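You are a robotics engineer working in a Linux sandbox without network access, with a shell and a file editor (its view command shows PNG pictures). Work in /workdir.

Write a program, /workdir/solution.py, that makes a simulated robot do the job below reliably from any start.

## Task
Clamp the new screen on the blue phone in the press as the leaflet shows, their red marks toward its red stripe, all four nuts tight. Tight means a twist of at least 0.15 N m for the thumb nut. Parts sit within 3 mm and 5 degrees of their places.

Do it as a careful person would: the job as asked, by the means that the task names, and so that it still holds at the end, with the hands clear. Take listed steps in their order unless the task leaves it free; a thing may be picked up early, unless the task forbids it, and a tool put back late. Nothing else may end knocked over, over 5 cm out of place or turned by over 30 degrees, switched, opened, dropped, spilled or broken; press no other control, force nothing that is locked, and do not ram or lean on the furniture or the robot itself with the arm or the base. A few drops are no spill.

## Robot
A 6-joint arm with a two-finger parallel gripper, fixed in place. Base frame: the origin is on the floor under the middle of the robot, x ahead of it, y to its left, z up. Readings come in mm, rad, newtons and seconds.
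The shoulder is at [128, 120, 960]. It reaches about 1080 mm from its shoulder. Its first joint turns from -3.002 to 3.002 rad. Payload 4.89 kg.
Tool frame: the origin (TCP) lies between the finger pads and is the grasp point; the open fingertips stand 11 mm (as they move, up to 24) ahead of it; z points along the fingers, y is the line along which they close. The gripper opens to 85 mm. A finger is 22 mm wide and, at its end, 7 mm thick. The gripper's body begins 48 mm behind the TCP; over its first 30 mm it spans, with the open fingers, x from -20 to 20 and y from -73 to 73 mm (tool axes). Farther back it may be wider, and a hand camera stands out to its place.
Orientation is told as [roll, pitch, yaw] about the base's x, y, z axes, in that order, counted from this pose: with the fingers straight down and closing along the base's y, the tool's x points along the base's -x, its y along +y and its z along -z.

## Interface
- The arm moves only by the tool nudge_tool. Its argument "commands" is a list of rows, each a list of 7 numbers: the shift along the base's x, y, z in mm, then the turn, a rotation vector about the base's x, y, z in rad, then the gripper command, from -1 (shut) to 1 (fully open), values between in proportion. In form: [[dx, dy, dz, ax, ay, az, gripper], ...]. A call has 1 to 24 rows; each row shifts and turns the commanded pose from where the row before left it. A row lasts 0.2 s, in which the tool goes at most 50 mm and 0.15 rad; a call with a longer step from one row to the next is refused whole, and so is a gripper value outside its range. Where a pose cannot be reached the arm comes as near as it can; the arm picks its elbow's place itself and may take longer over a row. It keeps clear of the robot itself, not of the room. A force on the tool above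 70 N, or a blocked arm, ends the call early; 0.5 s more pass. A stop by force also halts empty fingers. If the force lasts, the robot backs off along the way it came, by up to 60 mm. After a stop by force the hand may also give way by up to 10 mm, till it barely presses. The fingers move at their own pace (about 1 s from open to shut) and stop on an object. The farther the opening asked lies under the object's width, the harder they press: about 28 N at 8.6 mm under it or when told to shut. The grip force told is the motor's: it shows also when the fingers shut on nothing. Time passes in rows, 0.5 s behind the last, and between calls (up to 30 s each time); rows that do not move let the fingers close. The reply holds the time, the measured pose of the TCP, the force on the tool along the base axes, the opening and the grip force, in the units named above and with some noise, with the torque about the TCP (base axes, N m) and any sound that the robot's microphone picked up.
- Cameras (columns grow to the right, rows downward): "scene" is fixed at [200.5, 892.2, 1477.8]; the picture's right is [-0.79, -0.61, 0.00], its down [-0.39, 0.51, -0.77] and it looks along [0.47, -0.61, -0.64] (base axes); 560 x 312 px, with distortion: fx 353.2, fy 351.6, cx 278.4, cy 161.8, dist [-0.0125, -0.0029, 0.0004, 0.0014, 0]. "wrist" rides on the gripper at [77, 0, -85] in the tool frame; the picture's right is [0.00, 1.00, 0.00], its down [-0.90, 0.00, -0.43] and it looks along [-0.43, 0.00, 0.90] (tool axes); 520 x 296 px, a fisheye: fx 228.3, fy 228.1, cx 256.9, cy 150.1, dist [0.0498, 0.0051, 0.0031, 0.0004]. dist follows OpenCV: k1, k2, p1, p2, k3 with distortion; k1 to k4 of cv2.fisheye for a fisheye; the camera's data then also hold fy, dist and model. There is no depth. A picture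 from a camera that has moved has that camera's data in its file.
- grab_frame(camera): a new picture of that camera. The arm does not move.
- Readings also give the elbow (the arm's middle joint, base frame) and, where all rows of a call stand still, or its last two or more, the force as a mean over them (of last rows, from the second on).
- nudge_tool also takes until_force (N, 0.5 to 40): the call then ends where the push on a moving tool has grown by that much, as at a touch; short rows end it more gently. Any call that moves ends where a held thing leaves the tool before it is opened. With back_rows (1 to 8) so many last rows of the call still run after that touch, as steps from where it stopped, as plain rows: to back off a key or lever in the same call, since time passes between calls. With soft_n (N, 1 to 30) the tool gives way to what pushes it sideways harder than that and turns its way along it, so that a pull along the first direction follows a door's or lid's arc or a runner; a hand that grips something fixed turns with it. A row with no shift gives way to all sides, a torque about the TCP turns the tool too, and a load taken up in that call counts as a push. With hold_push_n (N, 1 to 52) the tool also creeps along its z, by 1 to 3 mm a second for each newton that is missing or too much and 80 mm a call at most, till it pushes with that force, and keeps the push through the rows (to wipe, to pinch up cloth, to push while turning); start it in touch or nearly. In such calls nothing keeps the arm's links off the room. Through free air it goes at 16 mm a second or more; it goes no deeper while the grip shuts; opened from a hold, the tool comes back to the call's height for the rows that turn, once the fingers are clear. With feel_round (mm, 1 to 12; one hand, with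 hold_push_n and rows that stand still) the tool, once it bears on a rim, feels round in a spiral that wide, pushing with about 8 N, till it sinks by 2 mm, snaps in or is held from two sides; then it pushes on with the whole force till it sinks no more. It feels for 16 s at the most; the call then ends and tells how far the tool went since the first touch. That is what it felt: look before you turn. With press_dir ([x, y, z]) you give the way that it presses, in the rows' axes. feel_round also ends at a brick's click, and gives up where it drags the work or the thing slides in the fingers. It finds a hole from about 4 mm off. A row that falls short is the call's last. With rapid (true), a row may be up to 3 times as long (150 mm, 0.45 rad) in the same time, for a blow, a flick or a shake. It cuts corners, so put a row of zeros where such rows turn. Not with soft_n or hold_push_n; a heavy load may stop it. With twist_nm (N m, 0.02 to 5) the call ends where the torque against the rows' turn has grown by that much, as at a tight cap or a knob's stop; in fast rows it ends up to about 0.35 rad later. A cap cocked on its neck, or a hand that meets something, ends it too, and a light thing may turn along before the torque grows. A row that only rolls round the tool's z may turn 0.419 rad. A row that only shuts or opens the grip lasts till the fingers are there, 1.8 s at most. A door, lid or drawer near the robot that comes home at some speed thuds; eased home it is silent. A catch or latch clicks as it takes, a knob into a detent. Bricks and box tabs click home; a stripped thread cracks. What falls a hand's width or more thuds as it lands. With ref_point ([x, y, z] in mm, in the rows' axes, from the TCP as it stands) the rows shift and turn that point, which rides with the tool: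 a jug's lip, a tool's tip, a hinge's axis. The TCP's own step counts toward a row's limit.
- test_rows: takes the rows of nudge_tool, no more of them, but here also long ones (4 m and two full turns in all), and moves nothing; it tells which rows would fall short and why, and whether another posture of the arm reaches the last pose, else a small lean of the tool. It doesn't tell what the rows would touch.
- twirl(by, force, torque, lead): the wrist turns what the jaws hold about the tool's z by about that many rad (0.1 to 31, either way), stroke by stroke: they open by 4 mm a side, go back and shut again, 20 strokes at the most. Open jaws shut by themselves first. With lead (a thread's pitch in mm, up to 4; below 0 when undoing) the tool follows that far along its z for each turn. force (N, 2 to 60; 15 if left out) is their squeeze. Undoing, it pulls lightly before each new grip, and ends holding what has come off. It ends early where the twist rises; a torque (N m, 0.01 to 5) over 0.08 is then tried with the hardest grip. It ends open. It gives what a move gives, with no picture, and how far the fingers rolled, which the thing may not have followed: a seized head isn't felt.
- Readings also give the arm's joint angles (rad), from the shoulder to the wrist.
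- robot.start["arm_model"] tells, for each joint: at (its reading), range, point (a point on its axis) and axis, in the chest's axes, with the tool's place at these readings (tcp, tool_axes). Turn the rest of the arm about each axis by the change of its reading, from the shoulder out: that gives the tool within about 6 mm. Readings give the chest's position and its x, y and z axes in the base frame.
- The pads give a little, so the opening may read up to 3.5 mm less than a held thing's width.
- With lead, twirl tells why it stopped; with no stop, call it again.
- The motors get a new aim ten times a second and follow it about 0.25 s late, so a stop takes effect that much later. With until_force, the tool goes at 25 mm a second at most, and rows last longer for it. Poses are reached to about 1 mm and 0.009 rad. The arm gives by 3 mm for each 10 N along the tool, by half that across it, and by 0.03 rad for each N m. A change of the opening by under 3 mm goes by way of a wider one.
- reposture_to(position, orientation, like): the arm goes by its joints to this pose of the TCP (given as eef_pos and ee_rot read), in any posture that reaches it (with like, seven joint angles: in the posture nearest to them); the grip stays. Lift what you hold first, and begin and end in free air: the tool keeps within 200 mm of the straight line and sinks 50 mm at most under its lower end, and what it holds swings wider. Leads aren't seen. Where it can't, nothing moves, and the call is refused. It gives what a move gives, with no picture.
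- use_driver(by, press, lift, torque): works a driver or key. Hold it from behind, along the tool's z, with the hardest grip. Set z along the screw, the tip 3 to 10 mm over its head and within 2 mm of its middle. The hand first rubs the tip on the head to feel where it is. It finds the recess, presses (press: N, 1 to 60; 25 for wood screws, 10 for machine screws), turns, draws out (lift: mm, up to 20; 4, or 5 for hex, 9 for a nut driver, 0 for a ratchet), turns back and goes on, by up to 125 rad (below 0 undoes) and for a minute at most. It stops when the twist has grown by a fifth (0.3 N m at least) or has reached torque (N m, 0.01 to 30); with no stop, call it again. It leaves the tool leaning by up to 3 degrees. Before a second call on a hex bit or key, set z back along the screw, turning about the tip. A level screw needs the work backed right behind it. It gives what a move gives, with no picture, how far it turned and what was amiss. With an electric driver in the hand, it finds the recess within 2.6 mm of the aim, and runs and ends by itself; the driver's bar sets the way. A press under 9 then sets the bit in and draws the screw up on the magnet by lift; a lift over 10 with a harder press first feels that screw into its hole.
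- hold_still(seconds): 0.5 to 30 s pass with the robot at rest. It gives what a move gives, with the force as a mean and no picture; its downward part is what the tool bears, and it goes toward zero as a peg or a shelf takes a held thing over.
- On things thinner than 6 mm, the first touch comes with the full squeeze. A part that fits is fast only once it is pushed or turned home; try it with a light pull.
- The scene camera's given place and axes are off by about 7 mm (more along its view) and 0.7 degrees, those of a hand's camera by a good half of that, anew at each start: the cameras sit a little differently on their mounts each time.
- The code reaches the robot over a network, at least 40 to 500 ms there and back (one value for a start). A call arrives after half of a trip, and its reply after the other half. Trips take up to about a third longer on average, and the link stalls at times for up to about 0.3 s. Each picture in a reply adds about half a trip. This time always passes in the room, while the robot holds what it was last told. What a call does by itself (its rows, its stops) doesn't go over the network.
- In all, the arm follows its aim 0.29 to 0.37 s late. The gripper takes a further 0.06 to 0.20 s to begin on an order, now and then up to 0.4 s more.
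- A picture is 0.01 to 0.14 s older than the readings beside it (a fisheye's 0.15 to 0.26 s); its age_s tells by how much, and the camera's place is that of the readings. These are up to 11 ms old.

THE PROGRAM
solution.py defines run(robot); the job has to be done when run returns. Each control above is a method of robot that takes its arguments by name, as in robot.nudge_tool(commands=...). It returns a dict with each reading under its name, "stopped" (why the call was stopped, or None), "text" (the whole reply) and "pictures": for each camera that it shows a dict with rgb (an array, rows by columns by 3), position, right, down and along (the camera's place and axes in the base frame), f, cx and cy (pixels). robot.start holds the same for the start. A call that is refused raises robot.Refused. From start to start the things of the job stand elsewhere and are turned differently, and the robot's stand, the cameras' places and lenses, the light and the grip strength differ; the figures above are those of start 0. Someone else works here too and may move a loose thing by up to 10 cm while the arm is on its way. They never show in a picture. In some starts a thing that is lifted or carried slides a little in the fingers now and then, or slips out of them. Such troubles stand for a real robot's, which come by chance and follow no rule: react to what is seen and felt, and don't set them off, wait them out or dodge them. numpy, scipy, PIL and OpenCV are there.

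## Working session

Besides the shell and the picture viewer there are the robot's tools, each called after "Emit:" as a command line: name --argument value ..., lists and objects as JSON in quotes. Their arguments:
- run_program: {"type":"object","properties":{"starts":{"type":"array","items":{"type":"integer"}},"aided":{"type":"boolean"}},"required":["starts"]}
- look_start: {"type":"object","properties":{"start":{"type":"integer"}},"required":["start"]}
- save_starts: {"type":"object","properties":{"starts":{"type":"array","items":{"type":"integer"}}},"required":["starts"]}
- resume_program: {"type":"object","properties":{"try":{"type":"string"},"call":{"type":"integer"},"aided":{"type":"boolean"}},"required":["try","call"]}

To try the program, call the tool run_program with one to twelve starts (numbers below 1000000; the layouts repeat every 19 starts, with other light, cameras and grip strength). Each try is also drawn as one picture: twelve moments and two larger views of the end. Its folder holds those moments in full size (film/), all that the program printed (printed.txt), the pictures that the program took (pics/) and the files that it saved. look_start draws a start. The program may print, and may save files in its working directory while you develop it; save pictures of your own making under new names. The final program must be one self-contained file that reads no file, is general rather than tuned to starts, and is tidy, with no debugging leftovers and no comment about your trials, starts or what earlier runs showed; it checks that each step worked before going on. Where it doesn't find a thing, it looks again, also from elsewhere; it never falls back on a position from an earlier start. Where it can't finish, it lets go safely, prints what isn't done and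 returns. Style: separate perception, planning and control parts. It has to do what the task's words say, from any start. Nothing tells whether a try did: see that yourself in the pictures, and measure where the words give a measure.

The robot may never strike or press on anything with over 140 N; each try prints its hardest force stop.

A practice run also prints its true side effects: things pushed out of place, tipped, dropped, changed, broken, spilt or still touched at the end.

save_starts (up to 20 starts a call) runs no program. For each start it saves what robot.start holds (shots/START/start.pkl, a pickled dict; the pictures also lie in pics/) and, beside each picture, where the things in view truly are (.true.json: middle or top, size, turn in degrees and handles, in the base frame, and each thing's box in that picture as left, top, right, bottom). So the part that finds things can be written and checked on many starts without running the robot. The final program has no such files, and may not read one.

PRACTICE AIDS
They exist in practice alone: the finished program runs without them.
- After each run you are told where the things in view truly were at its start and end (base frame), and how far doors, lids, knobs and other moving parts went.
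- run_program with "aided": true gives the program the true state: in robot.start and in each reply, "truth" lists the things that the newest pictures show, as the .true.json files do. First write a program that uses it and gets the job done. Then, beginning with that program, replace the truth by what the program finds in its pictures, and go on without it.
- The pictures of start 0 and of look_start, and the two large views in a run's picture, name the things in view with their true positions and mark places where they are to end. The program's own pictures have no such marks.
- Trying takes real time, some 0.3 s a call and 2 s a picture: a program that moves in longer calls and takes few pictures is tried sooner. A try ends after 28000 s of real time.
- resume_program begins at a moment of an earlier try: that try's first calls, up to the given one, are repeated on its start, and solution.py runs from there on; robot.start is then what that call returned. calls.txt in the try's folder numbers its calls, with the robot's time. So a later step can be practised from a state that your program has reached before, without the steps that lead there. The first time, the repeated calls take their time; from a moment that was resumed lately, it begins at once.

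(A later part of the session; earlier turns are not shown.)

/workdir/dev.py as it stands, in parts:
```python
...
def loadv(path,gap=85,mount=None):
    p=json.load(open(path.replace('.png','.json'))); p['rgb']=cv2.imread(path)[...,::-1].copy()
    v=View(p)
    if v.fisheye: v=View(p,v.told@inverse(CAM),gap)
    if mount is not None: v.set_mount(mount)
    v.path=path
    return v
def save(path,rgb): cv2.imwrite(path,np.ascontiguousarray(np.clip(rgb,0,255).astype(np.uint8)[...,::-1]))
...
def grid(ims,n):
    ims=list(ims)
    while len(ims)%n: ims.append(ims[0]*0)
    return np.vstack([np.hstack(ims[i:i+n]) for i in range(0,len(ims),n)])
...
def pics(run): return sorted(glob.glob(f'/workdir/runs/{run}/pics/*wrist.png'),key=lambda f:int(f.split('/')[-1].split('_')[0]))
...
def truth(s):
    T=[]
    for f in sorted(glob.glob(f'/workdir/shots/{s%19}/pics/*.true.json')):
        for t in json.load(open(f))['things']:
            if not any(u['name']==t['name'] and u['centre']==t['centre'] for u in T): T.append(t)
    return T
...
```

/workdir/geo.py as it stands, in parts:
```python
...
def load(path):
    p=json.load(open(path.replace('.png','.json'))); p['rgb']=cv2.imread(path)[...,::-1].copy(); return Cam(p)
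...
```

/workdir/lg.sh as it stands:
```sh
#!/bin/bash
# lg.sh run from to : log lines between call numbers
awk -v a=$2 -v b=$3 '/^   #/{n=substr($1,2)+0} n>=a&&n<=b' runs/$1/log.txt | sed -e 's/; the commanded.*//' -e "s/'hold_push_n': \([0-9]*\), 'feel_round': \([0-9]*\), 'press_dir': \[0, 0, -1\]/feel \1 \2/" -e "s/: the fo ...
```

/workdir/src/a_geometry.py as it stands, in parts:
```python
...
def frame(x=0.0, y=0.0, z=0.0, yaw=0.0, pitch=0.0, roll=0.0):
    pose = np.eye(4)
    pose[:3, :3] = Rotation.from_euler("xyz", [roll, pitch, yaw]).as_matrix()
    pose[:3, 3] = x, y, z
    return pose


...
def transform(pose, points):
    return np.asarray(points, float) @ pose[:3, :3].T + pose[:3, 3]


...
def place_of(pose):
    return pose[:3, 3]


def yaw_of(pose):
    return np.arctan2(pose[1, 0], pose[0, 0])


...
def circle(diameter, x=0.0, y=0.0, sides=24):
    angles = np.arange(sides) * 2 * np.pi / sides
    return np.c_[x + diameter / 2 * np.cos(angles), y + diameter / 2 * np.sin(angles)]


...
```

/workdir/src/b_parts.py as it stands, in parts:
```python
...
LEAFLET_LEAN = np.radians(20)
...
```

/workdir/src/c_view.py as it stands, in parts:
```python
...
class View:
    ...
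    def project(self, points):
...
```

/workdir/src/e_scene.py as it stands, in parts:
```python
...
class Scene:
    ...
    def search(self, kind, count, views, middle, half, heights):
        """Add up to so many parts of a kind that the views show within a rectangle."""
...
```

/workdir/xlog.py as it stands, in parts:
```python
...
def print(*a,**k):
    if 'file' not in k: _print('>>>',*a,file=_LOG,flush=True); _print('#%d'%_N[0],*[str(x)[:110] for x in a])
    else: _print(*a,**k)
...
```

```bash
cd /workdir && ./lg.sh 013_start39 381 700 190| grep -v "^ #.*nudge[0-9]* t\|pic wrist\|SETTLE\|^ [a-z]\|until_force': 6" | sed -n 1,70p; grep -n twirl runs/013_start39/log.txt | cut -c1-330; grep "out of reach" runs/013_start40/log.txt | cut -c100-700
```

```text
 #381 nudge4 {feel 10 3} t 686.1 [797.0, 355.1, 802.6] [-1.26 -2.06 90.81] F [0.65, -0.36, 6.27] [0.04, -0.02, -0.32] gap 19.9 27.2 {'the tool went since the first touch': [-0.2, -0.8, -0.9]
INHAND clamp bar [ 0.71 1.09 -28.83] rpy [-0. 2.16 -0.38] sup 0.77 seen 0.71 d [ 3.01 1.93 -2.12] [ 0. -0.13 -0.48]
 #394 nudge13 {'until_force': 3} t 706.1 [796.0, 357.3, 821.8] [ 0.11 -2.01 -89.5 ] F [0.4, -0.7, 0.2] [0.05, 0.01, -0.02] gap 19.9 27.2 STOP stopped in row 4 FORCE
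 #395 nudge4 {feel 10 3} t 712.1 [797.9, 355.4, 802.6] [ -0.11 -1.89 -90.01] F [-0.31, -0.63, 5.87] [0.02, 0.0, 0.03] gap 19.9 28.0 STOP stopped in row 4: it sank and bears again, or is held
INSERT True clamp bar miss [-1.66 -1.66 -0.77] [ -0.1 0.27 179.59]
VERIFY clamp bar [796.97 355.98 774.57] rpy [ 0. 0. 89.84] sup 0.69 seen 1.00 moved [-0.31 0.57 -0. ] -0.2
PLAN ('washer [764.62 110.06 751.57] rpy [0. 0. 0.] sup 1.00 seen 1.00', 'grasp', ([ 0. , 0. , 22.56]), ([0., 0., 0.]), 'cost 0', 'seat', ([30., 48., 32.]))
TRACK washer [764.5 110.26 751.57] rpy [0. 0. 0.] sup 0.89 seen 1.00 moved [-0.12 0.19 0. ] 0.0
INHAND washer [ 0.04 0.42 -22.41] rpy [-0. -0.27 -0. ] sup 0.75 seen 0.63 d [0.04 0.42 0.16] [-0. -0.27 -0. ]
 #417 nudge8 {'until_force': 3} t 743.9 [797.2, 403.1, 808.3] [-0.29 0.23 0.17] F [0.1, -0.6, 1.8] [0.0, -0.02, 0.0] gap 17.8 29.6 STOP stopped in row 8 FORCE
 #418 nudge4 {feel 10 3} t 761.3 [798.6, 404.0, 807.1] [-1.49 0.97 -2.12] F [0.07, -0.42, 7.17] [-0.28, 0.03, 0.0] gap 17.8 29.0 {'the tool went since the first touch': [1.3, 0.9, -0.7]}
INSERT True washer miss [0.99 0.45 1.12] [-1.49 0.7 -2.13]
VERIFY washer [798.06 403.31 783.57] rpy [0. 0. 0.02] sup 0.76 seen 1.00 moved [ 0.8 -0.09 -0. ] 0.0
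PLAN ('washer [763.46 248.22 751.57] rpy [0. 0. 0.] sup 0.99 seen 1.00', 'grasp', ([ 0. , 0. , 22.56]), ([0., 0., 0.]), 'cost 0', 'seat', ([-30., -48., 32.]))
TRACK washer [763.51 248.18 751.57] rpy [0. 0. 0.] sup 0.95 seen 1.00 moved [ 0.05 -0.04 0. ] 0.0
INHAND washer [ 2.76 0.67 -26.82] rpy [ 0. -6.65 -0. ] sup 0.80 seen 0.66 d [ 2.76 0.67 -4.26] [ 0. -6.65 -0. ]
 #444 nudge8 {'until_force': 3} t 793.6 [739.2, 306.5, 816.2] [ 0.11 6.88 -0.17] F [0.5, 0.7, 0.4] [0.02, -0.02, 0.02] gap 18.0 25.1 STOP stopped in row 7 FORCE
 #445 nudge4 {feel 10 3} t 810.3 [739.0, 307.0, 808.3] [ 1.32 5.39 -1.09] F [0.09, -0.23, 7.33] [-0.01, -0.02, 0.01] gap 18.0 25.3 STOP stopped in row 4: it sank and bears again, or is held 
INSERT True washer miss [ 1.97 0.89 -2.21] [ 1.31 -1.26 -1.26]
VERIFY washer [737.12 308.03 783.57] rpy [0. 0. 0.02] sup 0.76 seen 1.00 moved [-0.17 0.65 -0. ] 0.0
PLAN ('washer [763.86 202.07 751.57] rpy [0. 0. 0.] sup 0.97 seen 1.00', 'grasp', ([ 0. , 0. , 22.56]), ([0., 0., 0.]), 'cost 0', 'seat', ([ 30., -48., 32.]))
TRACK washer [764.06 202.52 751.57] rpy [0. 0. 0.] sup 1.00 seen 1.00 moved [0.2 0.45 0. ] 0.0
INHAND washer [ -0.26 0.67 -22.81] rpy [ 0. -1.15 0. ] sup 0.80 seen 0.66 d [-0.26 0.67 -0.24] [ 0. -1.15 0. ]
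 #470 nudge8 {'until_force': 3} t 841.1 [797.8, 307.3, 808.4] [-0.23 0.97 0.17] F [-1.2, 0.3, 0.1] [-0.01, -0.01, 0.02] gap 18.1 24.4 STOP stopped in row 8 FORCE
 #471 nudge4 {feel 10 3} t 858.5 [797.8, 305.9, 806.8] [1.09 0.11 0.86] F [-0.53, 0.09, 7.33] [0.17, 0.01, 0.02] gap 18.1 24.0 {'the tool went since the first touch': [-0.7, -0.9, -1.0]}
INSERT True washer miss [ 0.19 -0.41 0.44] [ 1.09 -1.03 0.82]
VERIFY washer [798.04 307.35 783.57] rpy [0. 0. 0.02] sup 0.74 seen 1.00 moved [ 0.76 -0.05 -0. ] 0.0
PLAN ('washer [764.26 156. 751.57] rpy [0. 0. 0.] sup 0.94 seen 1.00', 'grasp', ([ 0. , 0. , 22.56]), ([0., 0., 0.]), 'cost 0', 'seat', ([-30., 48., 32.]))
TRACK washer [764.35 156.5 751.57] rpy [0. 0. 0.] sup 0.89 seen 1.00 moved [0.09 0.5 0. ] 0.0
INHAND washer [ 0.03 0.72 -22. ] rpy [0. 2.69 0. ] sup 0.88 seen 0.68 d [0.03 0.72 0.57] [0. 2.69 0. ]
 #497 nudge8 {'until_force': 3} t 892.3 [735.8, 403.3, 808.8] [ 0. -2.98 0. ] F [0.2, 0.3, 0.7] [0.0, 0.02, 0.01] gap 18.0 24.2 STOP stopped in row 7 FORCE
 #498 nudge4 {feel 10 3} t 909.7 [737.2, 404.4, 806.8] [-2.46 -1.89 -0.92] F [-0.41, -0.13, 7.46] [-0.21, 0.19, -0.02] gap 18.0 23.7 {'the tool went since the first touch': [1.3, 1.0, -1.5]}
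INSERT True washer miss [0.69 0.78 1.23] [-2.46 0.8 -1.05]
VERIFY washer [737.93 403.02 783.57] rpy [0. 0. 0.02] sup 0.76 seen 1.00 moved [ 0.67 -0.36 -0. ] 0.0
PLAN ('thumb nut [628.39 167.77 739.57] rpy [0. 0. 0.] sup 0.95 seen 1.00', 'grasp', ([ 0. , 0. , 28.77]), ([0., 0., 0.]), 'cost 0', 'seat', ([30., 48., 36.]))
TRACK thumb nut [628.6 167.98 739.57] rpy [0. 0. 0.] sup 0.88 seen 1.00 moved [0.21 0.21 0. ] 0.0
INHAND thumb nut [ 0.2 0.71 -29.09] rpy [-0. 0.92 -0. ] sup 0.98 seen 0.69 d [ 0.2 0.71 -0.32] [-0. 0.92 -0. ]
 #518 nudge6 {'until_force': 3} t 939.5 [796.6, 403.0, 821.3] [ 0.11 -1.09 0. ] F [0.3, -0.1, 0.4] [0.01, -0.01, 0.0] gap 25.2 33.8 STOP stopped in row 4 FORCE
 #519 nudge4 {feel 10 3} t 944.4 [796.4, 402.9, 821.2] [ 0.29 -1.6 -0.63] F [-1.39, -0.26, 6.93] [-0.01, 0.01, 0.01] gap 25.2 33.5 STOP stopped in row 4: it sank and bears again, or is held 
INSERT True thumb nut miss [0.16 0.34 4.56] [ 0.29 -0.68 -0.64]
 #520 twirl0 {'by': 31.0, 'torque': 0.07, 'lead': 1.0} t 1012.8 [797.1, 402.8, 818.2] [ 1.2 1.09 -130.81] F [-0.28, -0.01, 0.04] [-0.03, 0.03, 0.0] gap 38.5 0.0 {'fingers rolled': 17.977, 's
 #521 twirl0 {'by': 31.0, 'torque': 0.07, 'lead': 1.0} t 1079.7 [797.5, 403.2, 816.3] [ 1.32 0.69 -130.58] F [0.04, -0.08, 0.04] [0.03, 0.0, 0.02] gap 38.5 0.0 {'fingers rolled': 15.708, 'st
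 #522 twirl0 {'by': 31.0, 'torque': 0.07, 'lead': 1.0} t 1136.3 [797.7, 403.3, 815.0] [ 1.2 0. -106.4] F [0.12, -0.07, 0.06] [-0.01, -0.01, 0.01] gap 38.5 0.0 STOP the twist at the wrist ros
VERIFY thumb nut [797.54 404.06 787.57] rpy [0. 0. 0.02] sup 0.93 seen 1.00 moved [ 0.28 0.66 -0. ] 0.0
PLAN ('thumb nut [620.4 393.81 739.57] rpy [0. 0. 0.] sup 0.87 seen 1.00', 'grasp', ([ 0. , 0. , 28.77]), ([0., 0., 0.]), 'cost 0', 'seat', ([ 30., -48., 36.]))
TRACK thumb nut [620.67 393.84 739.57] rpy [0. 0. 0.] sup 0.90 seen 1.00 moved [0.26 0.03 0. ] 0.0
INHAND thumb nut [ -0.6 0.73 -29.06] rpy [0. 0.82 0. ] sup 1.00 seen 0.68 d [-0.6 0.73 -0.29] [0. 0.82 0. ]
 #546 nudge6 {'until_force': 3} t 1170.3 [797.5, 306.9, 826.7] [ 0.23 -0.57 -0.11] F [1.3, 0.3, 4.3] [0.02, -0.06, -0.02] gap 25.4 32.5 STOP stopped in row 3 FORCE
 #547 nudge4 {feel 10 3} t 1187.3 [794.5, 307.5, 824.7] [ 0. -0.29 0.8 ] F [0.21, 0.86, 7.41] [0.03, -0.01, 0.01] gap 25.4 33.2 {'the tool went since the first touch': [-2.5, 0.7, -1.9]}
INHAND thumb nut [ 0.36 0.72 -27.27] rpy [0. 0.43 0. ] sup 1.00 seen 0.64 d [ 0.96 -0.01 1.8 ] [ 0. -0.39 0. ]
 #557 nudge6 {'until_force': 3} t 1198.3 [796.7, 306.6, 824.3] [-0.11 0. 0.34] F [0.3, -0.2, 0.8] [-0.02, -0.01, -0.01] gap 25.4 32.4 STOP stopped in row 3 FORCE
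 #558 nudge4 {feel 10 3} t 1215.8 [794.4, 305.9, 822.8] [-0.17 -0.11 -1.32] F [-0.15, 1.43, 7.36] [-0.12, -0.09, 0.02] gap 25.4 32.6 {'the tool went since the first touch': [-2.1, -0.8, -1.4
INHAND thumb nut [ -0.63 0.74 -26.25] rpy [0. 0.7 0. ] sup 1.00 seen 0.63 d [-0.99 0.02 1.02] [0. 0.27 0. ]
 #572 nudge6 {'until_force': 3} t 1230.9 [797.9, 306.3, 823.5] [-0.29 -0.92 0.11] F [-1.3, 1.2, 1.6] [-0.05, -0.02, -0.02] gap 25.4 32.9 STOP stopped in row 3 FORCE
 #573 nudge4 {feel 10 3} t 1248.4 [798.6, 308.4, 822.7] [-0.29 -1.2 -1.38] F [-0.25, 0.58, 7.44] [-0.04, -0.07, 0.01] gap 25.4 33.2 {'the tool went since the first touch': [0.4, 3.2, -0.9]}
INHAND thumb nut [ -1.09 0.92 -25.45] rpy [0. 1.18 0. ] sup 1.00 seen 0.64 d [-0.46 0.18 0.8 ] [ 0. 0.48 -0. ]
 #588 nudge6 {'until_force': 3} t 1264.3 [798.4, 306.6, 823.4] [ 0. -1.49 -0.11] F [-0.5, 0.6, 2.8] [0.03, -0.01, -0.05] gap 25.4 33.3 STOP stopped in row 3 FORCE
 #589 nudge4 {feel 10 3} t 1281.8 [797.7, 307.6, 822.8] [ 0.11 -1.32 -0.4 ] F [-0.07, 0.68, 7.36] [-0.13, -0.03, 0.01] gap 25.4 32.1 {'the tool went since the first touch': [-0.9, 1.1, -0.7]
INSERT False thumb nut miss [-0.97 1.59 15.46] [-0.29 0.26 0.09]
ASIDE [643.69 243.48 765.04]
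 #593 nudge12 {'until_force': 3} t 1292.7 [643.9, 243.1, 765.8] [ 0.29 -0.8 0.11] F [0.6, 0.2, 0.2] [0.04, 0.02, 0.01] gap 25.4 32.8 STOP stopped in row 12 FORCE
PLAN ('thumb nut [643.63 244.23 739.58] rpy [0.29 0.38 0.12] sup 0.90 seen 1.00', 'grasp', ([ 0. , 0. , 28.77]), ([0., 0., 0.]), 'cost 0', 'seat', ([-30., 48., 36.]))
TRACK thumb nut [643.72 244.18 739.58] rpy [0.29 0.38 0.12] sup 0.82 seen 1.00 moved [ 0.1 -0.05 -0. ] 0.0
INHAND thumb nut [ 0.16 0.73 -28.6 ] rpy [ 0. -1.65 -0. ] sup 1.00 seen 0.63 d [0.16 0.73 0.17] [ 0. -1.65 -0. ]
 #613 nudge6 {'until_force': 3} t 1318.8 [737.9, 403.1, 821.5] [-0.23 1.38 0.11] F [0.1, 1.4, 0.5] [0.05, -0.05, 0.01] gap 25.3 34.1 STOP stopped in row 4 FORCE
 #614 nudge4 {feel 10 3} t 1325.5 [738.0, 403.1, 821.3] [-0.29 1.6 -0.4 ] F [-0.67, 1.0, 7.26] [0.02, -0.02, -0.01] gap 25.3 33.5 STOP stopped in row 4: it sank and bears again, or is held f
INSERT True thumb nut miss [0.1 0.31 5.13] [-0.29 -0.05 -0.41]
 #615 twirl0 {'by': 31.0, 'torque': 0.07, 'lead': 1.0} t 1384.8 [738.7, 402.9, 819.1] [ -1.49 -0.57 -129.89] F [0.0, 0.04, -0.19] [0.0, 0.02, 0.01] gap 38.4 0.1 {'fingers rolled': 14.835, 's
 #616 twirl0 {'by': 31.0, 'torque': 0.07, 'lead': 1.0} t 1452.0 [737.7, 402.2, 817.2] [ -1.43 -0.69 -130. ] F [0.3, 0.47, -0.08] [0.02, 0.0, -0.02] gap 38.4 0.0 {'fingers rolled': 15.708, 's
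 #617 twirl0 {'by': 31.0, 'torque': 0.07, 'lead': 1.0} t 1515.3 [738.2, 402.7, 816.8] [ -0.4 1.09 -77.58] F [0.07, 0.0, 0.03] [-0.01, 0.0, 0.03] gap 38.4 0.1 STOP the twist at the wrist rose
587:   #520 twirl0 {'by': 31.0, 'torque': 0.07, 'lead': 1.0} t 1012.8 [797.1, 402.8, 818.2] [   1.2     1.09 -130.81] F [-0.28, -0.01, 0.04] [-0.03, 0.03, 0.0] gap 38.5 0.0  {'fingers rolled': 17.977, 'strokes': 7}
588:   #521 twirl0 {'by': 31.0, 'torque': 0.07, 'lead': 1.0} t 1079.7 [797.5, 403.2, 816.3] [   1.32    0.69 -130.58] F [0.04, -0.08, 0.04] [0.03, 0.0, 0.02] gap 38.5 0.0  {'fingers rolled': 15.708, 'strokes': 6}
589:   #522 twirl0 {'by': 31.0, 'torque': 0.07, 'lead': 1.0} t 1136.3 [797.7, 403.3, 815.0] [   1.2    0.  -106.4] F [0.12, -0.07, 0.06] [-0.01, -0.01, 0.01] gap 38.5 0.0 STOP the twist at the wrist rose to the torque asked for {'fingers rolled': 6.946, 'strokes': 6}
693:   #615 twirl0 {'by': 31.0, 'torque': 0.07, 'lead': 1.0} t 1384.8 [738.7, 402.9, 819.1] [  -1.49   -0.57 -129.89] F [0.0, 0.04, -0.19] [0.0, 0.02, 0.01] gap 38.4 0.1  {'fingers rolled': 14.835, 'strokes': 6}
694:   #616 twirl0 {'by': 31.0, 'torque': 0.07, 'lead': 1.0} t 1452.0 [737.7, 402.2, 817.2] [  -1.43   -0.69 -130.  ] F [0.3, 0.47, -0.08] [0.02, 0.0, -0.02] gap 38.4 0.0  {'fingers rolled': 15.708, 'strokes': 6}
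695:   #617 twirl0 {'by': 31.0, 'torque': 0.07, 'lead': 1.0} t 1515.3 [738.2, 402.7, 816.8] [ -0.4    1.09 -77.58] F [0.07, 0.0, 0.03] [-0.01, 0.0, 0.03] gap 38.4 0.1 STOP the twist at the wrist rose to the torque asked for {'fingers rolled': 10.036, 'strokes': 7}
01, 0.0] gap 35.4 0.1  {'out of reach, approached as far as the arm can': 'row 18 (row 18: joint 3 at its end (1 is at the shoulder); short by 10.0 mm and 0.052 rad)'}
02, 0.03] gap 34.8 0.0  {'out of reach, approached as far as the arm can': 'row 20 (row 20: joint 3 at its end (1 is at the shoulder); short by 9.0 mm and 0.052 rad)', 'stops so far': '1, the hardest at 101 N'}
```

View /workdir/runs/013_start39/film.png

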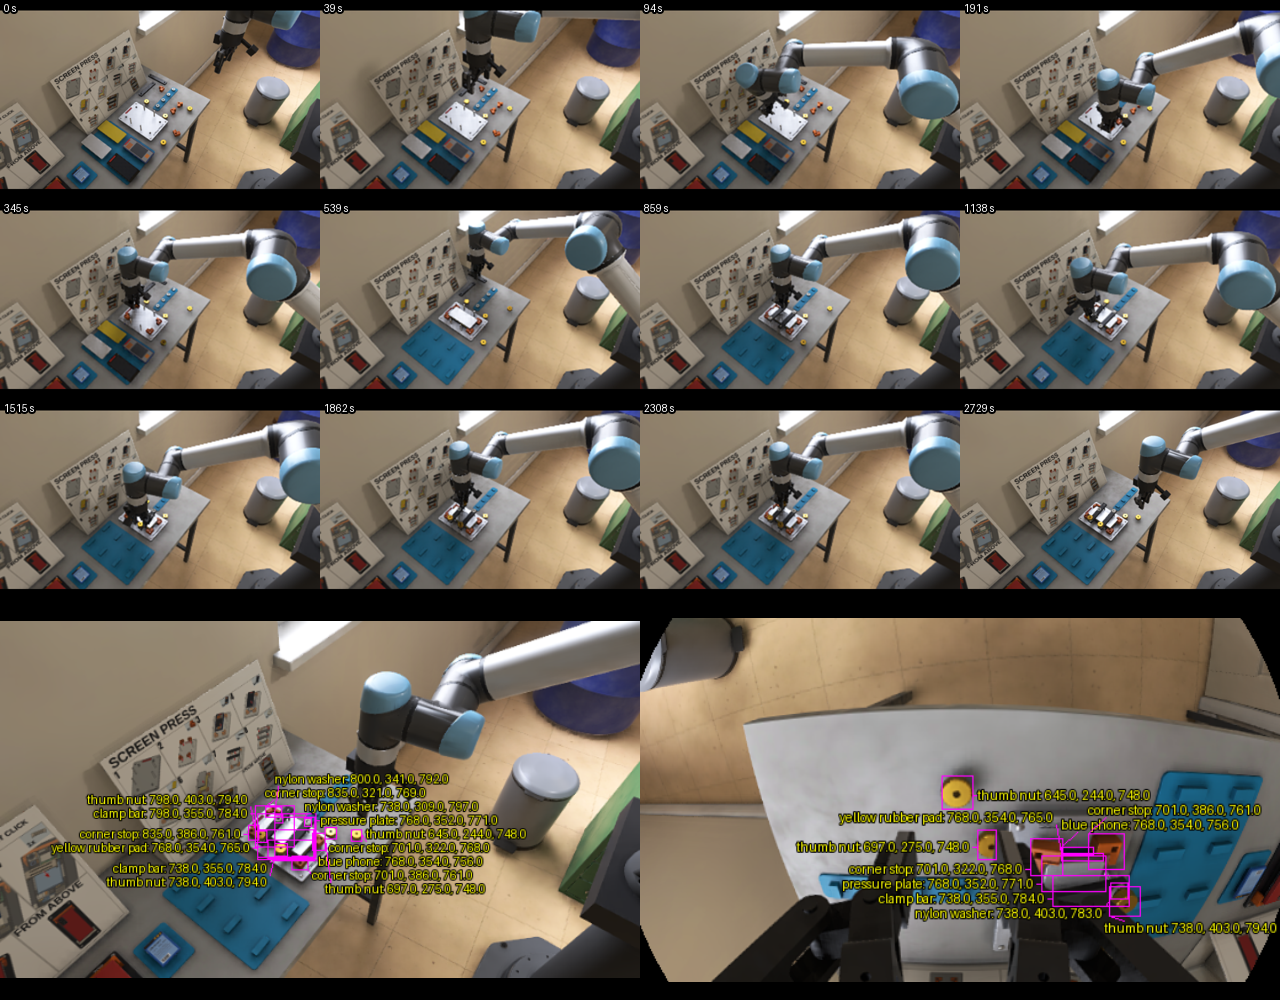

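```bash
cd /workdir && sed -n '/===== nut/,$p' runs/008_start0/printed.txt | cut -c1-420; ./lg.sh 013_start39 522 526; ./lg.sh 013_start39 617 621;  python3 - <<'E'
import json,glob
T=json.load(open(sorted(glob.glob('/workdir/shots/0/pics/*.true.json'))[0]))
print({k:v for k,v in T.items() if k!='things'})
seen=set()
for t in T['things']:
    if t['name'] not in seen: print(t); seen.add(t['name'])
E
```

```text
===== nut
down t 537.1 [603.2, 280.6, 768.8] [0.002, 0.0, 0.003] F [-0.7, -0.1, 0.5] [0.04, -0.01, 0.02] gap 38.3 0.0  {'stops so far': '1, the hardest at 70 N'}
shut t 538.4 [603.2, 280.7, 769.0] [0.002, 0.0, 0.003] F [-0.07, 0.42, 0.29] [0.01, -0.04, 0.0] gap 26.2 27.4  {'stops so far': '1, the hardest at 70 N'}
held t 542.4 [603.9, 282.5, 849.5] [0.002, 0.0, 0.003] F [-0.13, 0.08, -0.79] [0.02, 0.03, -0.01] gap 26.2 28.1  {'stops so far': '1, the hardest at 70 N'}
  expected thumb nut [ -0.2   0.  -28.8] yaw -0.17 tilt 0.11 sup 0.00 seen 0.00 
  seen thumb nut [ -0.23  -0.72 -28.93] yaw -0.92 tilt 0.28 sup 1.00 seen 0.74
over [748.3  452.19 816.8 ] t 547.0 [748.3, 452.3, 825.8] [0.002, 0.0, 0.003] F [1.0, 0.0, -1.1] [0.02, 0.0, 0.03] gap 26.2 28.1  {'stops so far': '1, the hardest at 70 N'}
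touch 4.9 t 548.4 [748.0, 453.1, 821.7] [0.002, 0.0, 0.003] F [0.8, 0.4, 0.6] [0.05, 0.05, 0.0] gap 26.2 27.6 stopped in row 4: the force on the tool changed by as much as was asked; the commanded pos {'stops so far': '1, the hardest at 70 N'}
feel 4.6 t 553.2 [747.8, 452.9, 821.4] [0.012, -0.009, -0.006] F [-1.35, 2.43, 7.32] [-0.04, 0.0, -0.03] gap 26.2 27.9 stopped in row 4: it sank and bears again, or is held from two sides; the commanded pose i {'the tool went since the first touch': [-0.2, -0.1, -0.2], 'stops so far': '1, the hardest at 70 N'}
twirl t 620.5 [747.7, 453.0, 819.3] [0.009, 0.021, -2.259] F [-0.13, 0.14, -0.19] [0.0, 0.01, -0.03] gap 39.5 0.1  {'stops so far': '1, the hardest at 70 N', 'fingers rolled': 17.977, 'strokes': 7}
t: 620.5
eef_pos: [747.7, 453.0, 819.3]
ee_rot: [0.009, 0.021, -2.259]
ft_force: [0.2, -0.3, 0.0]
mean force: [-0.13, 0.14, -0.19]
ft_torque: [0.0, 0.01, -0.03]
finger_gap: 39.5
finger_force: 0.1
joint angles: [0.419, 0.946, 0.0, 1.018, 1.986, 1.569, 2.677]
elbow: [373.3, 145.3, 1208.7]
chest position: [0.1, -0.1, 960.1]
chest axes: [[1.0, 0.0, 0.0], [0.0, 1.0, 0.0], [0.0, 0.0, 1.0]]
stops so far: 1, the hardest at 70 N
fingers rolled: 17.977
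strokes: 7 [0.419, 0.946, 0.0, 1.018, 1.986, 1.569, 2.677]
twirl t 691.0 [747.7, 452.8, 816.7] [0.013, -0.016, -0.578] F [0.1, -0.25, -0.17] [0.0, -0.03, -0.03] gap 38.8 0.1 the twist at the wrist rose to the torque asked for {'stops so far': '1, the hardest at 70 N', 'fingers rolled': 11.554, 'strokes': 7}
t: 691.0
eef_pos: [747.7, 452.8, 816.7]
ee_rot: [0.013, -0.016, -0.578]
ft_force: [-0.1, 0.6, 0.0]
mean force: [0.1, -0.25, -0.17]
ft_torque: [0.0, -0.03, -0.03]
finger_gap: 38.8
finger_force: 0.1
joint angles: [0.421, 0.951, 0.0, 1.012, 1.983, 1.576, 0.998]
elbow: [375.7, 146.7, 1207.6]
chest position: [0.1, -0.1, 960.1]
chest axes: [[1.0, 0.0, 0.0], [0.0, 1.0, 0.0], [0.0, 0.0, 1.0]]
stops so far: 1, the hardest at 70 N
fingers rolled: 11.554
strokes: 7
stopped: the twist at the wrist rose to the torque asked for [0.421, 0.951, 0.0, 1.012, 1.983, 1.576, 0.998]
twirl t 706.1 [747.8, 452.8, 816.8] [0.012, -0.011, -0.939] F [-0.05, -0.13, -0.18] [0.01, 0.02, 0.01] gap 39.7 0.0 the twist at the wrist rose to the torque asked for {'stops so far': '1, the hardest at 70 N', 'fingers rolled': 0.227, 'strokes': 2}
t: 706.1
eef_pos: [747.8, 452.8, 816.8]
ee_rot: [0.012, -0.011, -0.939]
ft_force: [-0.1, 0.4, 0.3]
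mean force: [-0.05, -0.13, -0.18]
ft_torque: [0.01, 0.02, 0.01]
finger_gap: 39.7
finger_force: 0.0
joint angles: [0.421, 0.955, 0.0, 1.005, 1.972, 1.58, 1.36]
elbow: [372.4, 147.5, 1205.0]
chest position: [0.1, -0.1, 960.1]
chest axes: [[1.0, 0.0, 0.0], [0.0, 1.0, 0.0], [0.0, 0.0, 1.0]]
stops so far: 1, the hardest at 70 N
fingers rolled: 0.227
strokes: 2
stopped: the twist at the wrist rose to the torque asked for [0.421, 0.955, 0.0, 1.005, 1.972, 1.58, 1.36]
 #522 twirl0 {'by': 31.0, 'torque': 0.07, 'lead': 1.0} t 1136.3 [797.7, 403.3, 815.0] [ 1.2 0. -106.4] F [0.12, -0.07, 0.06] [-0.01, -0.01, 0.01] gap 38.5 0.0 STOP the twist at the wrist rose to the torque aske
 #523 nudge1 t 1138.0 [797.7, 403.2, 815.0] [ 1.2 0. -106.4] F [0.02, 0.02, 0.02] [0.0, 0.0, 0.0] gap 35.2 0.1 
 #524 nudge4 t 1139.7 [797.6, 403.3, 834.5] [ 1.2 0. -106.4] F [0.1, 0.3, 0.6] [0.0, -0.02, 0.0] gap 35.2 0.1 
 #525 nudge2 t 1140.9 [797.3, 403.1, 860.0] [ 1.2 0. -106.4] F [0.7, -0.3, 0.2] [0.0, 0.0, 0.0] gap 35.2 0.0 
 #617 twirl0 {'by': 31.0, 'torque': 0.07, 'lead': 1.0} t 1515.3 [738.2, 402.7, 816.8] [ -0.4 1.09 -77.58] F [0.07, 0.0, 0.03] [-0.01, 0.0, 0.03] gap 38.4 0.1 STOP the twist at the wrist rose to the torque asked
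 #618 nudge1 t 1517.0 [738.2, 402.7, 816.8] [ -0.4 1.09 -77.58] F [-0.06, 0.02, -0.18] [0.05, -0.01, 0.01] gap 35.2 0.0 
 #619 nudge4 t 1518.6 [738.3, 402.7, 836.7] [ -0.4 1.09 -77.58] F [-0.1, -0.2, -0.2] [-0.02, 0.0, 0.01] gap 35.2 0.1 
 #620 nudge2 t 1519.9 [737.9, 402.5, 861.0] [ -0.4 1.09 -77.58] F [0.4, -0.9, 0.0] [0.01, -0.01, 0.0] gap 35.2 0.0 
{'time_s': 0.0}
{'name': 'blue phone', 'centre': [630.0, 542.0, 756.0], 'size': [58.0, 130.0, 8.0], 'yaw': -91.0, 'tilt': 0, 'foot_top_z': [752.0, 760.0], 'box': [199, 218, 252, 260]}
{'name': 'new screen', 'centre': [633.0, 634.0, 753.0], 'size': [58.0, 130.0, 2.0], 'yaw': -91.0, 'tilt': 0, 'foot_top_z': [752.0, 754.0], 'box': [170, 242, 225, 289]}
{'name': 'yellow rubber pad', 'centre': [784.0, 538.0, 754.0], 'size': [58.0, 130.0, 5.0], 'yaw': -91.0, 'tilt': 0, 'foot_top_z': [752.0, 757.0], 'box': [161, 192, 208, 228]}
{'name': 'pressure plate', 'centre': [786.0, 630.0, 756.0], 'size': [58.0, 130.0, 8.0], 'yaw': -91.0, 'tilt': 0, 'foot_top_z': [752.0, 760.0], 'box': [132, 210, 181, 252]}
{'name': 'clamp bar', 'centre': [784.0, 217.0, 744.0], 'size': [116.0, 20.0, 9.0], 'yaw': -97.0, 'tilt': 0, 'foot_top_z': [740.0, 749.0], 'box': [245, 142, 276, 163]}
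{'name': 'corner stop', 'centre': [571.0, 460.0, 749.0], 'size': [26.0, 26.0, 19.0], 'yaw': 6.0, 'tilt': 0, 'foot_top_z': [740.0, 759.0], 'box': [261, 223, 273, 238]}
{'name': 'nylon washer', 'centre': [723.0, 296.0, 754.0], 'size': [18.0, 18.0, 4.0], 'yaw': -90.0, 'tilt': 0, 'foot_top_z': [752.0, 756.0], 'box': [256, 168, 262, 173]}
{'name': 'thumb nut', 'centre': [603.0, 282.0, 748.0], 'size': [26.0, 26.0, 16.0], 'yaw': -27.0, 'tilt': 0, 'foot_top_z': [740.0, 756.0], 'box': [290, 181, 300, 190]}
```

```bash
cd /workdir && ls runs/008_start0/film; python3 - <<'E'
import cv2
im=cv2.imread('/workdir/runs/008_start0/film.png'); print(im.shape)
cv2.imwrite('/workdir/v/a.png',cv2.resize(im[615:],None,fx=1.4,fy=1.4,interpolation=cv2.INTER_CUBIC))
E
```

```text
00_0s.png
01_24s.png
02_56s.png
03_82s.png
04_107s.png
05_135s.png
06_195s.png
07_248s.png
08_309s.png
09_382s.png
10_509s.png
11_707s.png
(1000, 1280, 3)
```

View /workdir/v/a.png

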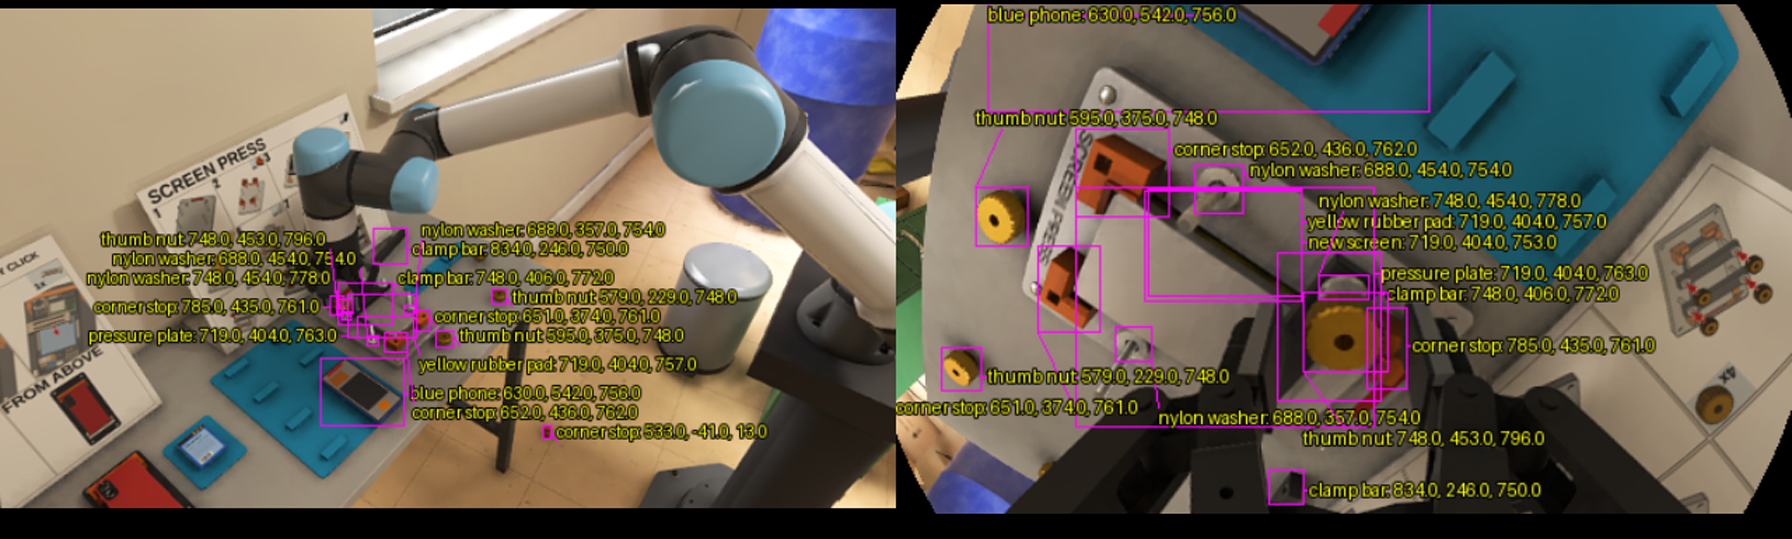

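```bash
cd /workdir && python3 - <<'E'
from dev import *
import collections
c=collections.defaultdict(collections.Counter)
for s in range(19):
    for t in truth(s): c[t['name']][(tuple(t['size']),tuple(t['foot_top_z']))]+=1
for k,v in c.items(): print(k,dict(v))
E
./lg.sh 013_start39 310 330; ./lg.sh 013_start39 398 420; ./lg.sh 013_start39 498 503
```

```text
blue phone {((58.0, 130.0, 8.0), (752.0, 760.0)): 19}
new screen {((58.0, 130.0, 2.0), (752.0, 754.0)): 19}
yellow rubber pad {((58.0, 130.0, 5.0), (752.0, 757.0)): 19}
pressure plate {((58.0, 130.0, 8.0), (752.0, 760.0)): 19}
clamp bar {((116.0, 20.0, 9.0), (740.0, 749.0)): 38}
corner stop {((26.0, 26.0, 19.0), (740.0, 759.0)): 76}
nylon washer {((18.0, 18.0, 4.0), (752.0, 756.0)): 76}
thumb nut {((26.0, 26.0, 16.0), (740.0, 756.0)): 38}
 #310 nudge5 {'until_force': 6} t 534.2 [882.8, 95.1, 766.5] [0. 0. 0.92] F [-0.3, -0.6, 0.1] [-0.01, 0.01, 0.02] gap 29.2 0.1 
SETTLE [883.03 94.63 765.09] [0. 0. 0.76]
 #311 nudge1 t 535.3 [882.9, 94.9, 764.4] [0. 0. 0.92] F [0.4, -0.4, 0.0] [-0.01, 0.03, -0.01] gap 29.2 0.0 
 #312 nudge1 t 536.3 [883.0, 94.9, 764.5] [0. 0. 0.92] F [-0.6, -0.3, 0.5] [0.02, 0.0, -0.01] gap 29.2 0.1 
 #313 nudge1 t 537.8 [882.9, 94.9, 764.6] [0. 0. 0.92] F [-0.06, -0.06, 0.05] [-0.02, -0.02, 0.01] gap 19.9 27.0 
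 #314 nudge3 t 539.2 [882.9, 94.9, 780.7] [0. 0. 0.92] F [0.3, -0.8, -1.0] [0.0, -0.05, -0.01] gap 19.9 27.0 
 #315 nudge1 t 540.4 [882.5, 94.9, 786.5] [0. 0. 0.92] F [0.4, 1.0, 0.2] [-0.02, 0.02, 0.03] gap 19.9 27.1 
 #316 nudge16 t 544.4 [737.6, 355.7, 831.9] [ 0.29 0. -89.78] F [-0.3, -0.3, -0.5] [0.03, -0.02, 0.0] gap 19.9 27.0 
 #318 pic wrist
INHAND clamp bar [ -0.13 -0.58 -23.92] rpy [ 0. -0.53 179.98] sup 0.86 seen 0.71 d [-0.13 -0.58 1.6 ] [-0. 0.53 -0.02]
SETTLE [737.85 355.48 820.49] [ -0. -0.53 -89.97]
 #319 nudge3 t 547.4 [737.5, 355.8, 819.3] [ 0.11 -0.57 -89.67] F [1.3, -0.9, -0.7] [0.0, 0.04, 0.01] gap 19.9 27.4 
 #320 nudge1 t 548.4 [738.9, 355.4, 820.9] [ 0.11 -0.52 -89.67] F [0.5, 0.2, -1.3] [-0.04, -0.03, -0.01] gap 19.9 26.9 
 #321 nudge1 t 549.5 [737.4, 355.7, 820.7] [ 0.11 -0.52 -90.18] F [-0.1, -0.1, -0.6] [0.0, -0.01, 0.0] gap 19.9 26.7 
 #322 nudge1 t 550.5 [737.4, 355.6, 820.7] [ 0.11 -0.52 -90.18] F [-0.8, -0.1, -0.4] [0.0, -0.01, 0.02] gap 19.9 27.1 
 #323 nudge1 t 551.6 [737.9, 354.8, 819.4] [ 0.11 -0.52 -90.18] F [0.3, 0.5, -0.2] [0.02, 0.01, 0.02] gap 19.9 26.8 
 #324 nudge1 t 552.6 [738.1, 356.1, 820.7] [ 0.11 -0.52 -89.67] F [-0.1, 0.4, 0.3] [-0.01, 0.0, 0.01] gap 19.9 26.9 
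 #325 nudge1 t 553.7 [737.8, 355.3, 820.5] [ -0.52 -0.4 -90.18] F [0.2, -0.4, 0.0] [-0.02, 0.03, 0.0] gap 19.9 26.9 
 #326 nudge1 t 554.8 [737.9, 355.4, 820.5] [ -0.4 -0.4 -90.13] F [0.7, -0.6, 0.3] [-0.03, 0.03, -0.03] gap 19.9 27.2 
 #327 nudge13 {'until_force': 3} t 558.2 [738.2, 355.6, 800.2] [ 0. -0.8 -89.61] F [-0.6, 0.0, 0.2] [0.02, -0.02, -0.03] gap 19.9 27.2 STOP stopped in row 13 FORCE
 #328 nudge4 {feel 10 3} t 575.6 [737.4, 355.9, 799.2] [ 0.11 0. -88.92] F [0.6, 0.64, 6.48] [0.16, -0.11, -0.45] gap 19.9 27.1 {'the tool went since the first touch': [-0.8, 0.2, -0.5]}
INSERT True clamp bar miss [0.63 0.41 0.71] [-0.11 -0.53 1.04]
 #329 nudge1 t 577.7 [737.5, 355.9, 799.4] [ 0.11 0. -88.98] F [0.12, 0.34, 0.04] [0.0, 0.01, 0.0] gap 29.1 0.0 
 #330 nudge4 t 579.4 [733.7, 354.7, 813.5] [ -0.4 -0.4 -87.83] F [0.5, 0.9, 0.4] [-0.02, -0.01, 0.0] gap 29.1 0.0 
 #398 nudge2 t 716.2 [797.6, 355.3, 847.4] [ -0.11 -1.89 -90.01] F [-0.3, 0.4, -0.3] [0.02, -0.02, -0.02] gap 29.4 0.2 
 #400 pic wrist
VERIFY clamp bar [796.97 355.98 774.57] rpy [ 0. 0. 89.84] sup 0.69 seen 1.00 moved [-0.31 0.57 -0. ] -0.2
PLAN ('washer [764.62 110.06 751.57] rpy [0. 0. 0.] sup 1.00 seen 1.00', 'grasp', ([ 0. , 0. , 22.56]), ([0., 0., 0.]), 'cost 0', 'seat', ([30., 48., 32.]))
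 #401 nudge14 t 722.1 [764.6, 110.3, 819.6] [ 0.11 -0.17 0.11] F [-0.5, -0.6, 0.3] [0.01, -0.03, 0.01] gap 27.0 0.0 
 #403 pic wrist
TRACK washer [764.5 110.26 751.57] rpy [0. 0. 0.] sup 0.89 seen 1.00 moved [-0.12 0.19 0. ] 0.0
 #404 nudge1 t 724.7 [763.9, 110.8, 802.8] [ 0. -0.17 0.11] F [-0.7, 0.6, 0.1] [-0.03, -0.02, 0.01] gap 27.0 0.1 
 #405 nudge5 {'until_force': 6} t 726.6 [764.7, 110.5, 776.2] [ 0.11 -0.11 0.11] F [0.0, 0.5, 0.3] [-0.01, 0.01, 0.02] gap 27.0 0.0 
SETTLE [764.5 110.26 774.13] [0. 0. 0.]
 #406 nudge1 t 727.6 [764.9, 110.6, 774.2] [ 0.11 -0.11 0.11] F [0.8, 0.6, 0.0] [0.01, 0.0, 0.0] gap 27.0 0.0 
 #407 nudge1 t 729.0 [764.9, 110.6, 774.2] [ 0.11 -0.11 0.11] F [-0.06, 0.03, 0.12] [0.0, -0.01, 0.02] gap 17.8 28.5 
 #408 nudge3 t 730.5 [764.8, 110.8, 789.3] [ 0.11 -0.11 0.11] F [0.0, -0.7, 0.0] [0.01, -0.03, -0.01] gap 17.8 29.7 
 #409 nudge15 t 734.5 [797.3, 403.4, 836.7] [ 0. -0.17 0.17] F [-0.6, -0.1, 0.0] [-0.01, 0.01, -0.01] gap 17.8 28.9 
 #410 nudge1 t 735.5 [797.3, 403.2, 830.3] [ 0. -0.11 0.11] F [0.6, 0.2, -0.5] [-0.01, -0.01, -0.02] gap 17.8 29.5 
 #412 pic wrist
INHAND washer [ 0.04 0.42 -22.41] rpy [-0. -0.27 -0. ] sup 0.75 seen 0.63 d [0.04 0.42 0.16] [-0. -0.27 -0. ]
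SETTLE [797.33 402.98 818.98] [0. 0.27 0.02]
 #413 nudge2 t 738.4 [797.2, 403.2, 819.3] [ 0.11 -0.11 0.11] F [-0.1, 0.5, 0.3] [-0.02, 0.01, -0.01] gap 17.8 29.9 
 #414 nudge1 t 739.5 [798.0, 402.5, 818.6] [0.17 0.57 0.23] F [0.1, 0.2, -0.2] [0.03, 0.04, 0.01] gap 17.8 29.3 
 #415 nudge1 t 740.5 [797.1, 403.1, 819.6] [-0.17 0.23 -0.4 ] F [0.1, -0.6, 0.0] [0.0, 0.01, 0.03] gap 17.8 29.5 
 #416 nudge1 t 741.6 [797.1, 402.9, 819.3] [-0.23 0.29 0.17] F [0.4, -0.8, 0.4] [0.01, 0.0, 0.01] gap 17.8 29.3 
 #417 nudge8 {'until_force': 3} t 743.9 [797.2, 403.1, 808.3] [-0.29 0.23 0.17] F [0.1, -0.6, 1.8] [0.0, -0.02, 0.0] gap 17.8 29.6 STOP stopped in row 8 FORCE
 #418 nudge4 {feel 10 3} t 761.3 [798.6, 404.0, 807.1] [-1.49 0.97 -2.12] F [0.07, -0.42, 7.17] [-0.28, 0.03, 0.0] gap 17.8 29.0 {'the tool went since the first touch': [1.3, 0.9, -0.7]}
INSERT True washer miss [0.99 0.45 1.12] [-1.49 0.7 -2.13]
 #419 nudge1 t 763.4 [798.5, 404.0, 807.6] [-1.6 1.03 -2.18] F [-0.11, -0.22, 0.7] [-0.02, 0.0, 0.02] gap 26.8 0.0 
 #420 nudge4 t 765.1 [798.2, 406.9, 823.6] [-0.8 0.92 -2.23] F [0.3, -0.3, -0.1] [0.04, 0.01, -0.01] gap 26.8 0.0 
 #498 nudge4 {feel 10 3} t 909.7 [737.2, 404.4, 806.8] [-2.46 -1.89 -0.92] F [-0.41, -0.13, 7.46] [-0.21, 0.19, -0.02] gap 18.0 23.7 {'the tool went since the first touch': [1.3, 1.0, -1.5]}
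INSERT True washer miss [0.69 0.78 1.23] [-2.46 0.8 -1.05]
 #499 nudge1 t 911.4 [737.5, 404.5, 807.2] [-2.58 -1.78 -0.92] F [-0.58, 0.45, 2.29] [0.02, 0.05, -0.05] gap 26.7 0.0 
 #500 nudge4 t 913.2 [739.6, 406.1, 823.2] [-2.01 -2.01 -1.26] F [-0.6, 0.1, 0.6] [0.0, 0.03, 0.0] gap 26.7 0.1 
 #501 nudge2 t 914.4 [738.9, 405.5, 848.8] [-2.01 -2.12 -1.32] F [-1.2, 0.6, 1.1] [0.03, 0.01, -0.03] gap 26.7 0.1 
 #503 pic wrist
VERIFY washer [737.93 403.02 783.57] rpy [0. 0. 0.02] sup 0.76 seen 1.00 moved [ 0.67 -0.36 -0. ] 0.0
PLAN ('thumb nut [628.39 167.77 739.57] rpy [0. 0. 0.] sup 0.95 seen 1.00', 'grasp', ([ 0. , 0. , 28.77]), ([0., 0., 0.]), 'cost 0', 'seat', ([30., 48., 36.]))
```

```bash
cd /workdir && export OMP_NUM_THREADS=1 OPENBLAS_NUM_THREADS=1; grep -ic "sound\|crack\|thud\|click" runs/013_start*/log.txt; grep MOUNT runs/013_start40/log.txt | cut -c1-90; python3 - <<'E'
from dev import *
P=pics('013_start40'); print([p.split('/')[-1][:3] for p in P])
import re
m=np.array(eval(re.search(r'MOUNT (\[.*?\])',open('runs/013_start40/log.txt').read()).group(1)))
V=[loadv(p,mount=m) for p in P]
for i,v in enumerate(V): print(i,place_of(v.hand).round(),round(np.degrees(yaw_of(v.hand))),end='; ')
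L=frame(909.1,351.6,740,np.radians(.29))
def draw(v):
    im=cv2.resize(np.clip(v.rgb,0,255).astype(np.uint8),None,fx=1.7,fy=1.7,interpolation=cv2.INTER_CUBIC)
    c=np.array([(0,-210,0),(0,210,0),(297,210,0),(297,-210,0),(0,-210,0)],float)
    pts=np.vstack([np.linspace(a,b,40) for a,b in zip(c,c[1:])])
    for q in v.project(transform(L@frame(pitch=LEAFLET_LEAN-np.pi/2),pts)): cv2.circle(im,tuple(((q+.5)*1.7).astype(int).tolist()),1,(255,0,255),-1)
    return im[::-1,::-1]
save('v/a.png',grid([draw(V[i]) for i in (10,11,len(V)-5,len(V)-6)],2))
E
```

```text
runs/013_start38/log.txt:0
runs/013_start39/log.txt:0
runs/013_start40/log.txt:0
MOUNT [-2.53074, 2.05644, -2.40863, -0.00382, 0.00186, -0.00726] ['press [768.09 353.62 75
['000', '004', '008', '011', '015', '019', '022', '026', '030', '033', '037', '041', '044', '048', '052', '056', '059', '063', '067', '070', '074', '078', '085', '089', '092', '096', '099', '102', '106', '109', '113', '116', '119', '124', '136', '147', '151', '162', '172', '175', '191', '207', '215', '218', '221', '224', '228', '231', '234', '237', '240', '244', '247']
0 [ 550.  108. 1024.] 0; 1 [ 550.  108. 1024.] 0; 2 [ 669.  339. 1024.] 0; 3 [ 672.  487. 1025.] 0; 4 [ 646.  612. 1023.] 0; 5 [665. 585. 940.] 0; 6 [767. 520. 938.] 0; 7 [774. 354. 940.] 0; 8 [656. 394. 938.] 0; 9 [655. 216. 939.] 0; 10 [785. 205. 939.] 0; 11 [828.  55. 939.] 0; 12 [665.  45. 939.] 0; 13 [764. 279. 868.] -90; 14 [714. 280. 858.] -90; 15 [789. 256. 858.] 0; 16 [789. 305. 868.] 0; 17 [790. 356. 857.] 0; 18 [714. 332. 857.] 90; 19 [764. 331. 869.] 90; 20 [741. 319. 868.] 150; 21 [640. 384. 812.] 6; 22 [668. 587. 941.] 0; 23 [771. 515. 941.] 0; 24 [777. 354. 944.] 0; 25 [658. 394. 943.] 0; 26 [657. 214. 945.] 0; 27 [789. 204. 941.] 0; 28 [829.  53. 942.] 0; 29 [670.  44.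 941.] 0; 30 [795. 302. 861.] 0; 31 [793. 353. 871.] 0; 32 [793. 404. 860.] 0; 33 [659. 101. 812.] 41; 34 [842. 385. 804.] 0; 35 [841. 383. 825.] 0; 36 [630. 197. 811.] 60; 37 [694. 323. 802.] 0; 38 [696. 324. 824.] 0; 39 [601. 331. 812.] 85; 40 [842. 322. 803.] 0; 41 [842. 324. 822.] 0; 42 [668. 581. 942.] -68; 43 [772. 516. 941.] -68; 44 [780. 352. 942.] -68; 45 [658. 392. 943.] -68; 46 [658. 210. 943.] -68; 47 [788. 204. 942.] -69; 48 [830.  54. 942.] -69; 49 [669.  45. 942.] -69; 50 [793. 305. 860.] 0; 51 [794. 352. 873.] 0; 52 [795. 402. 862.] 0; 
```

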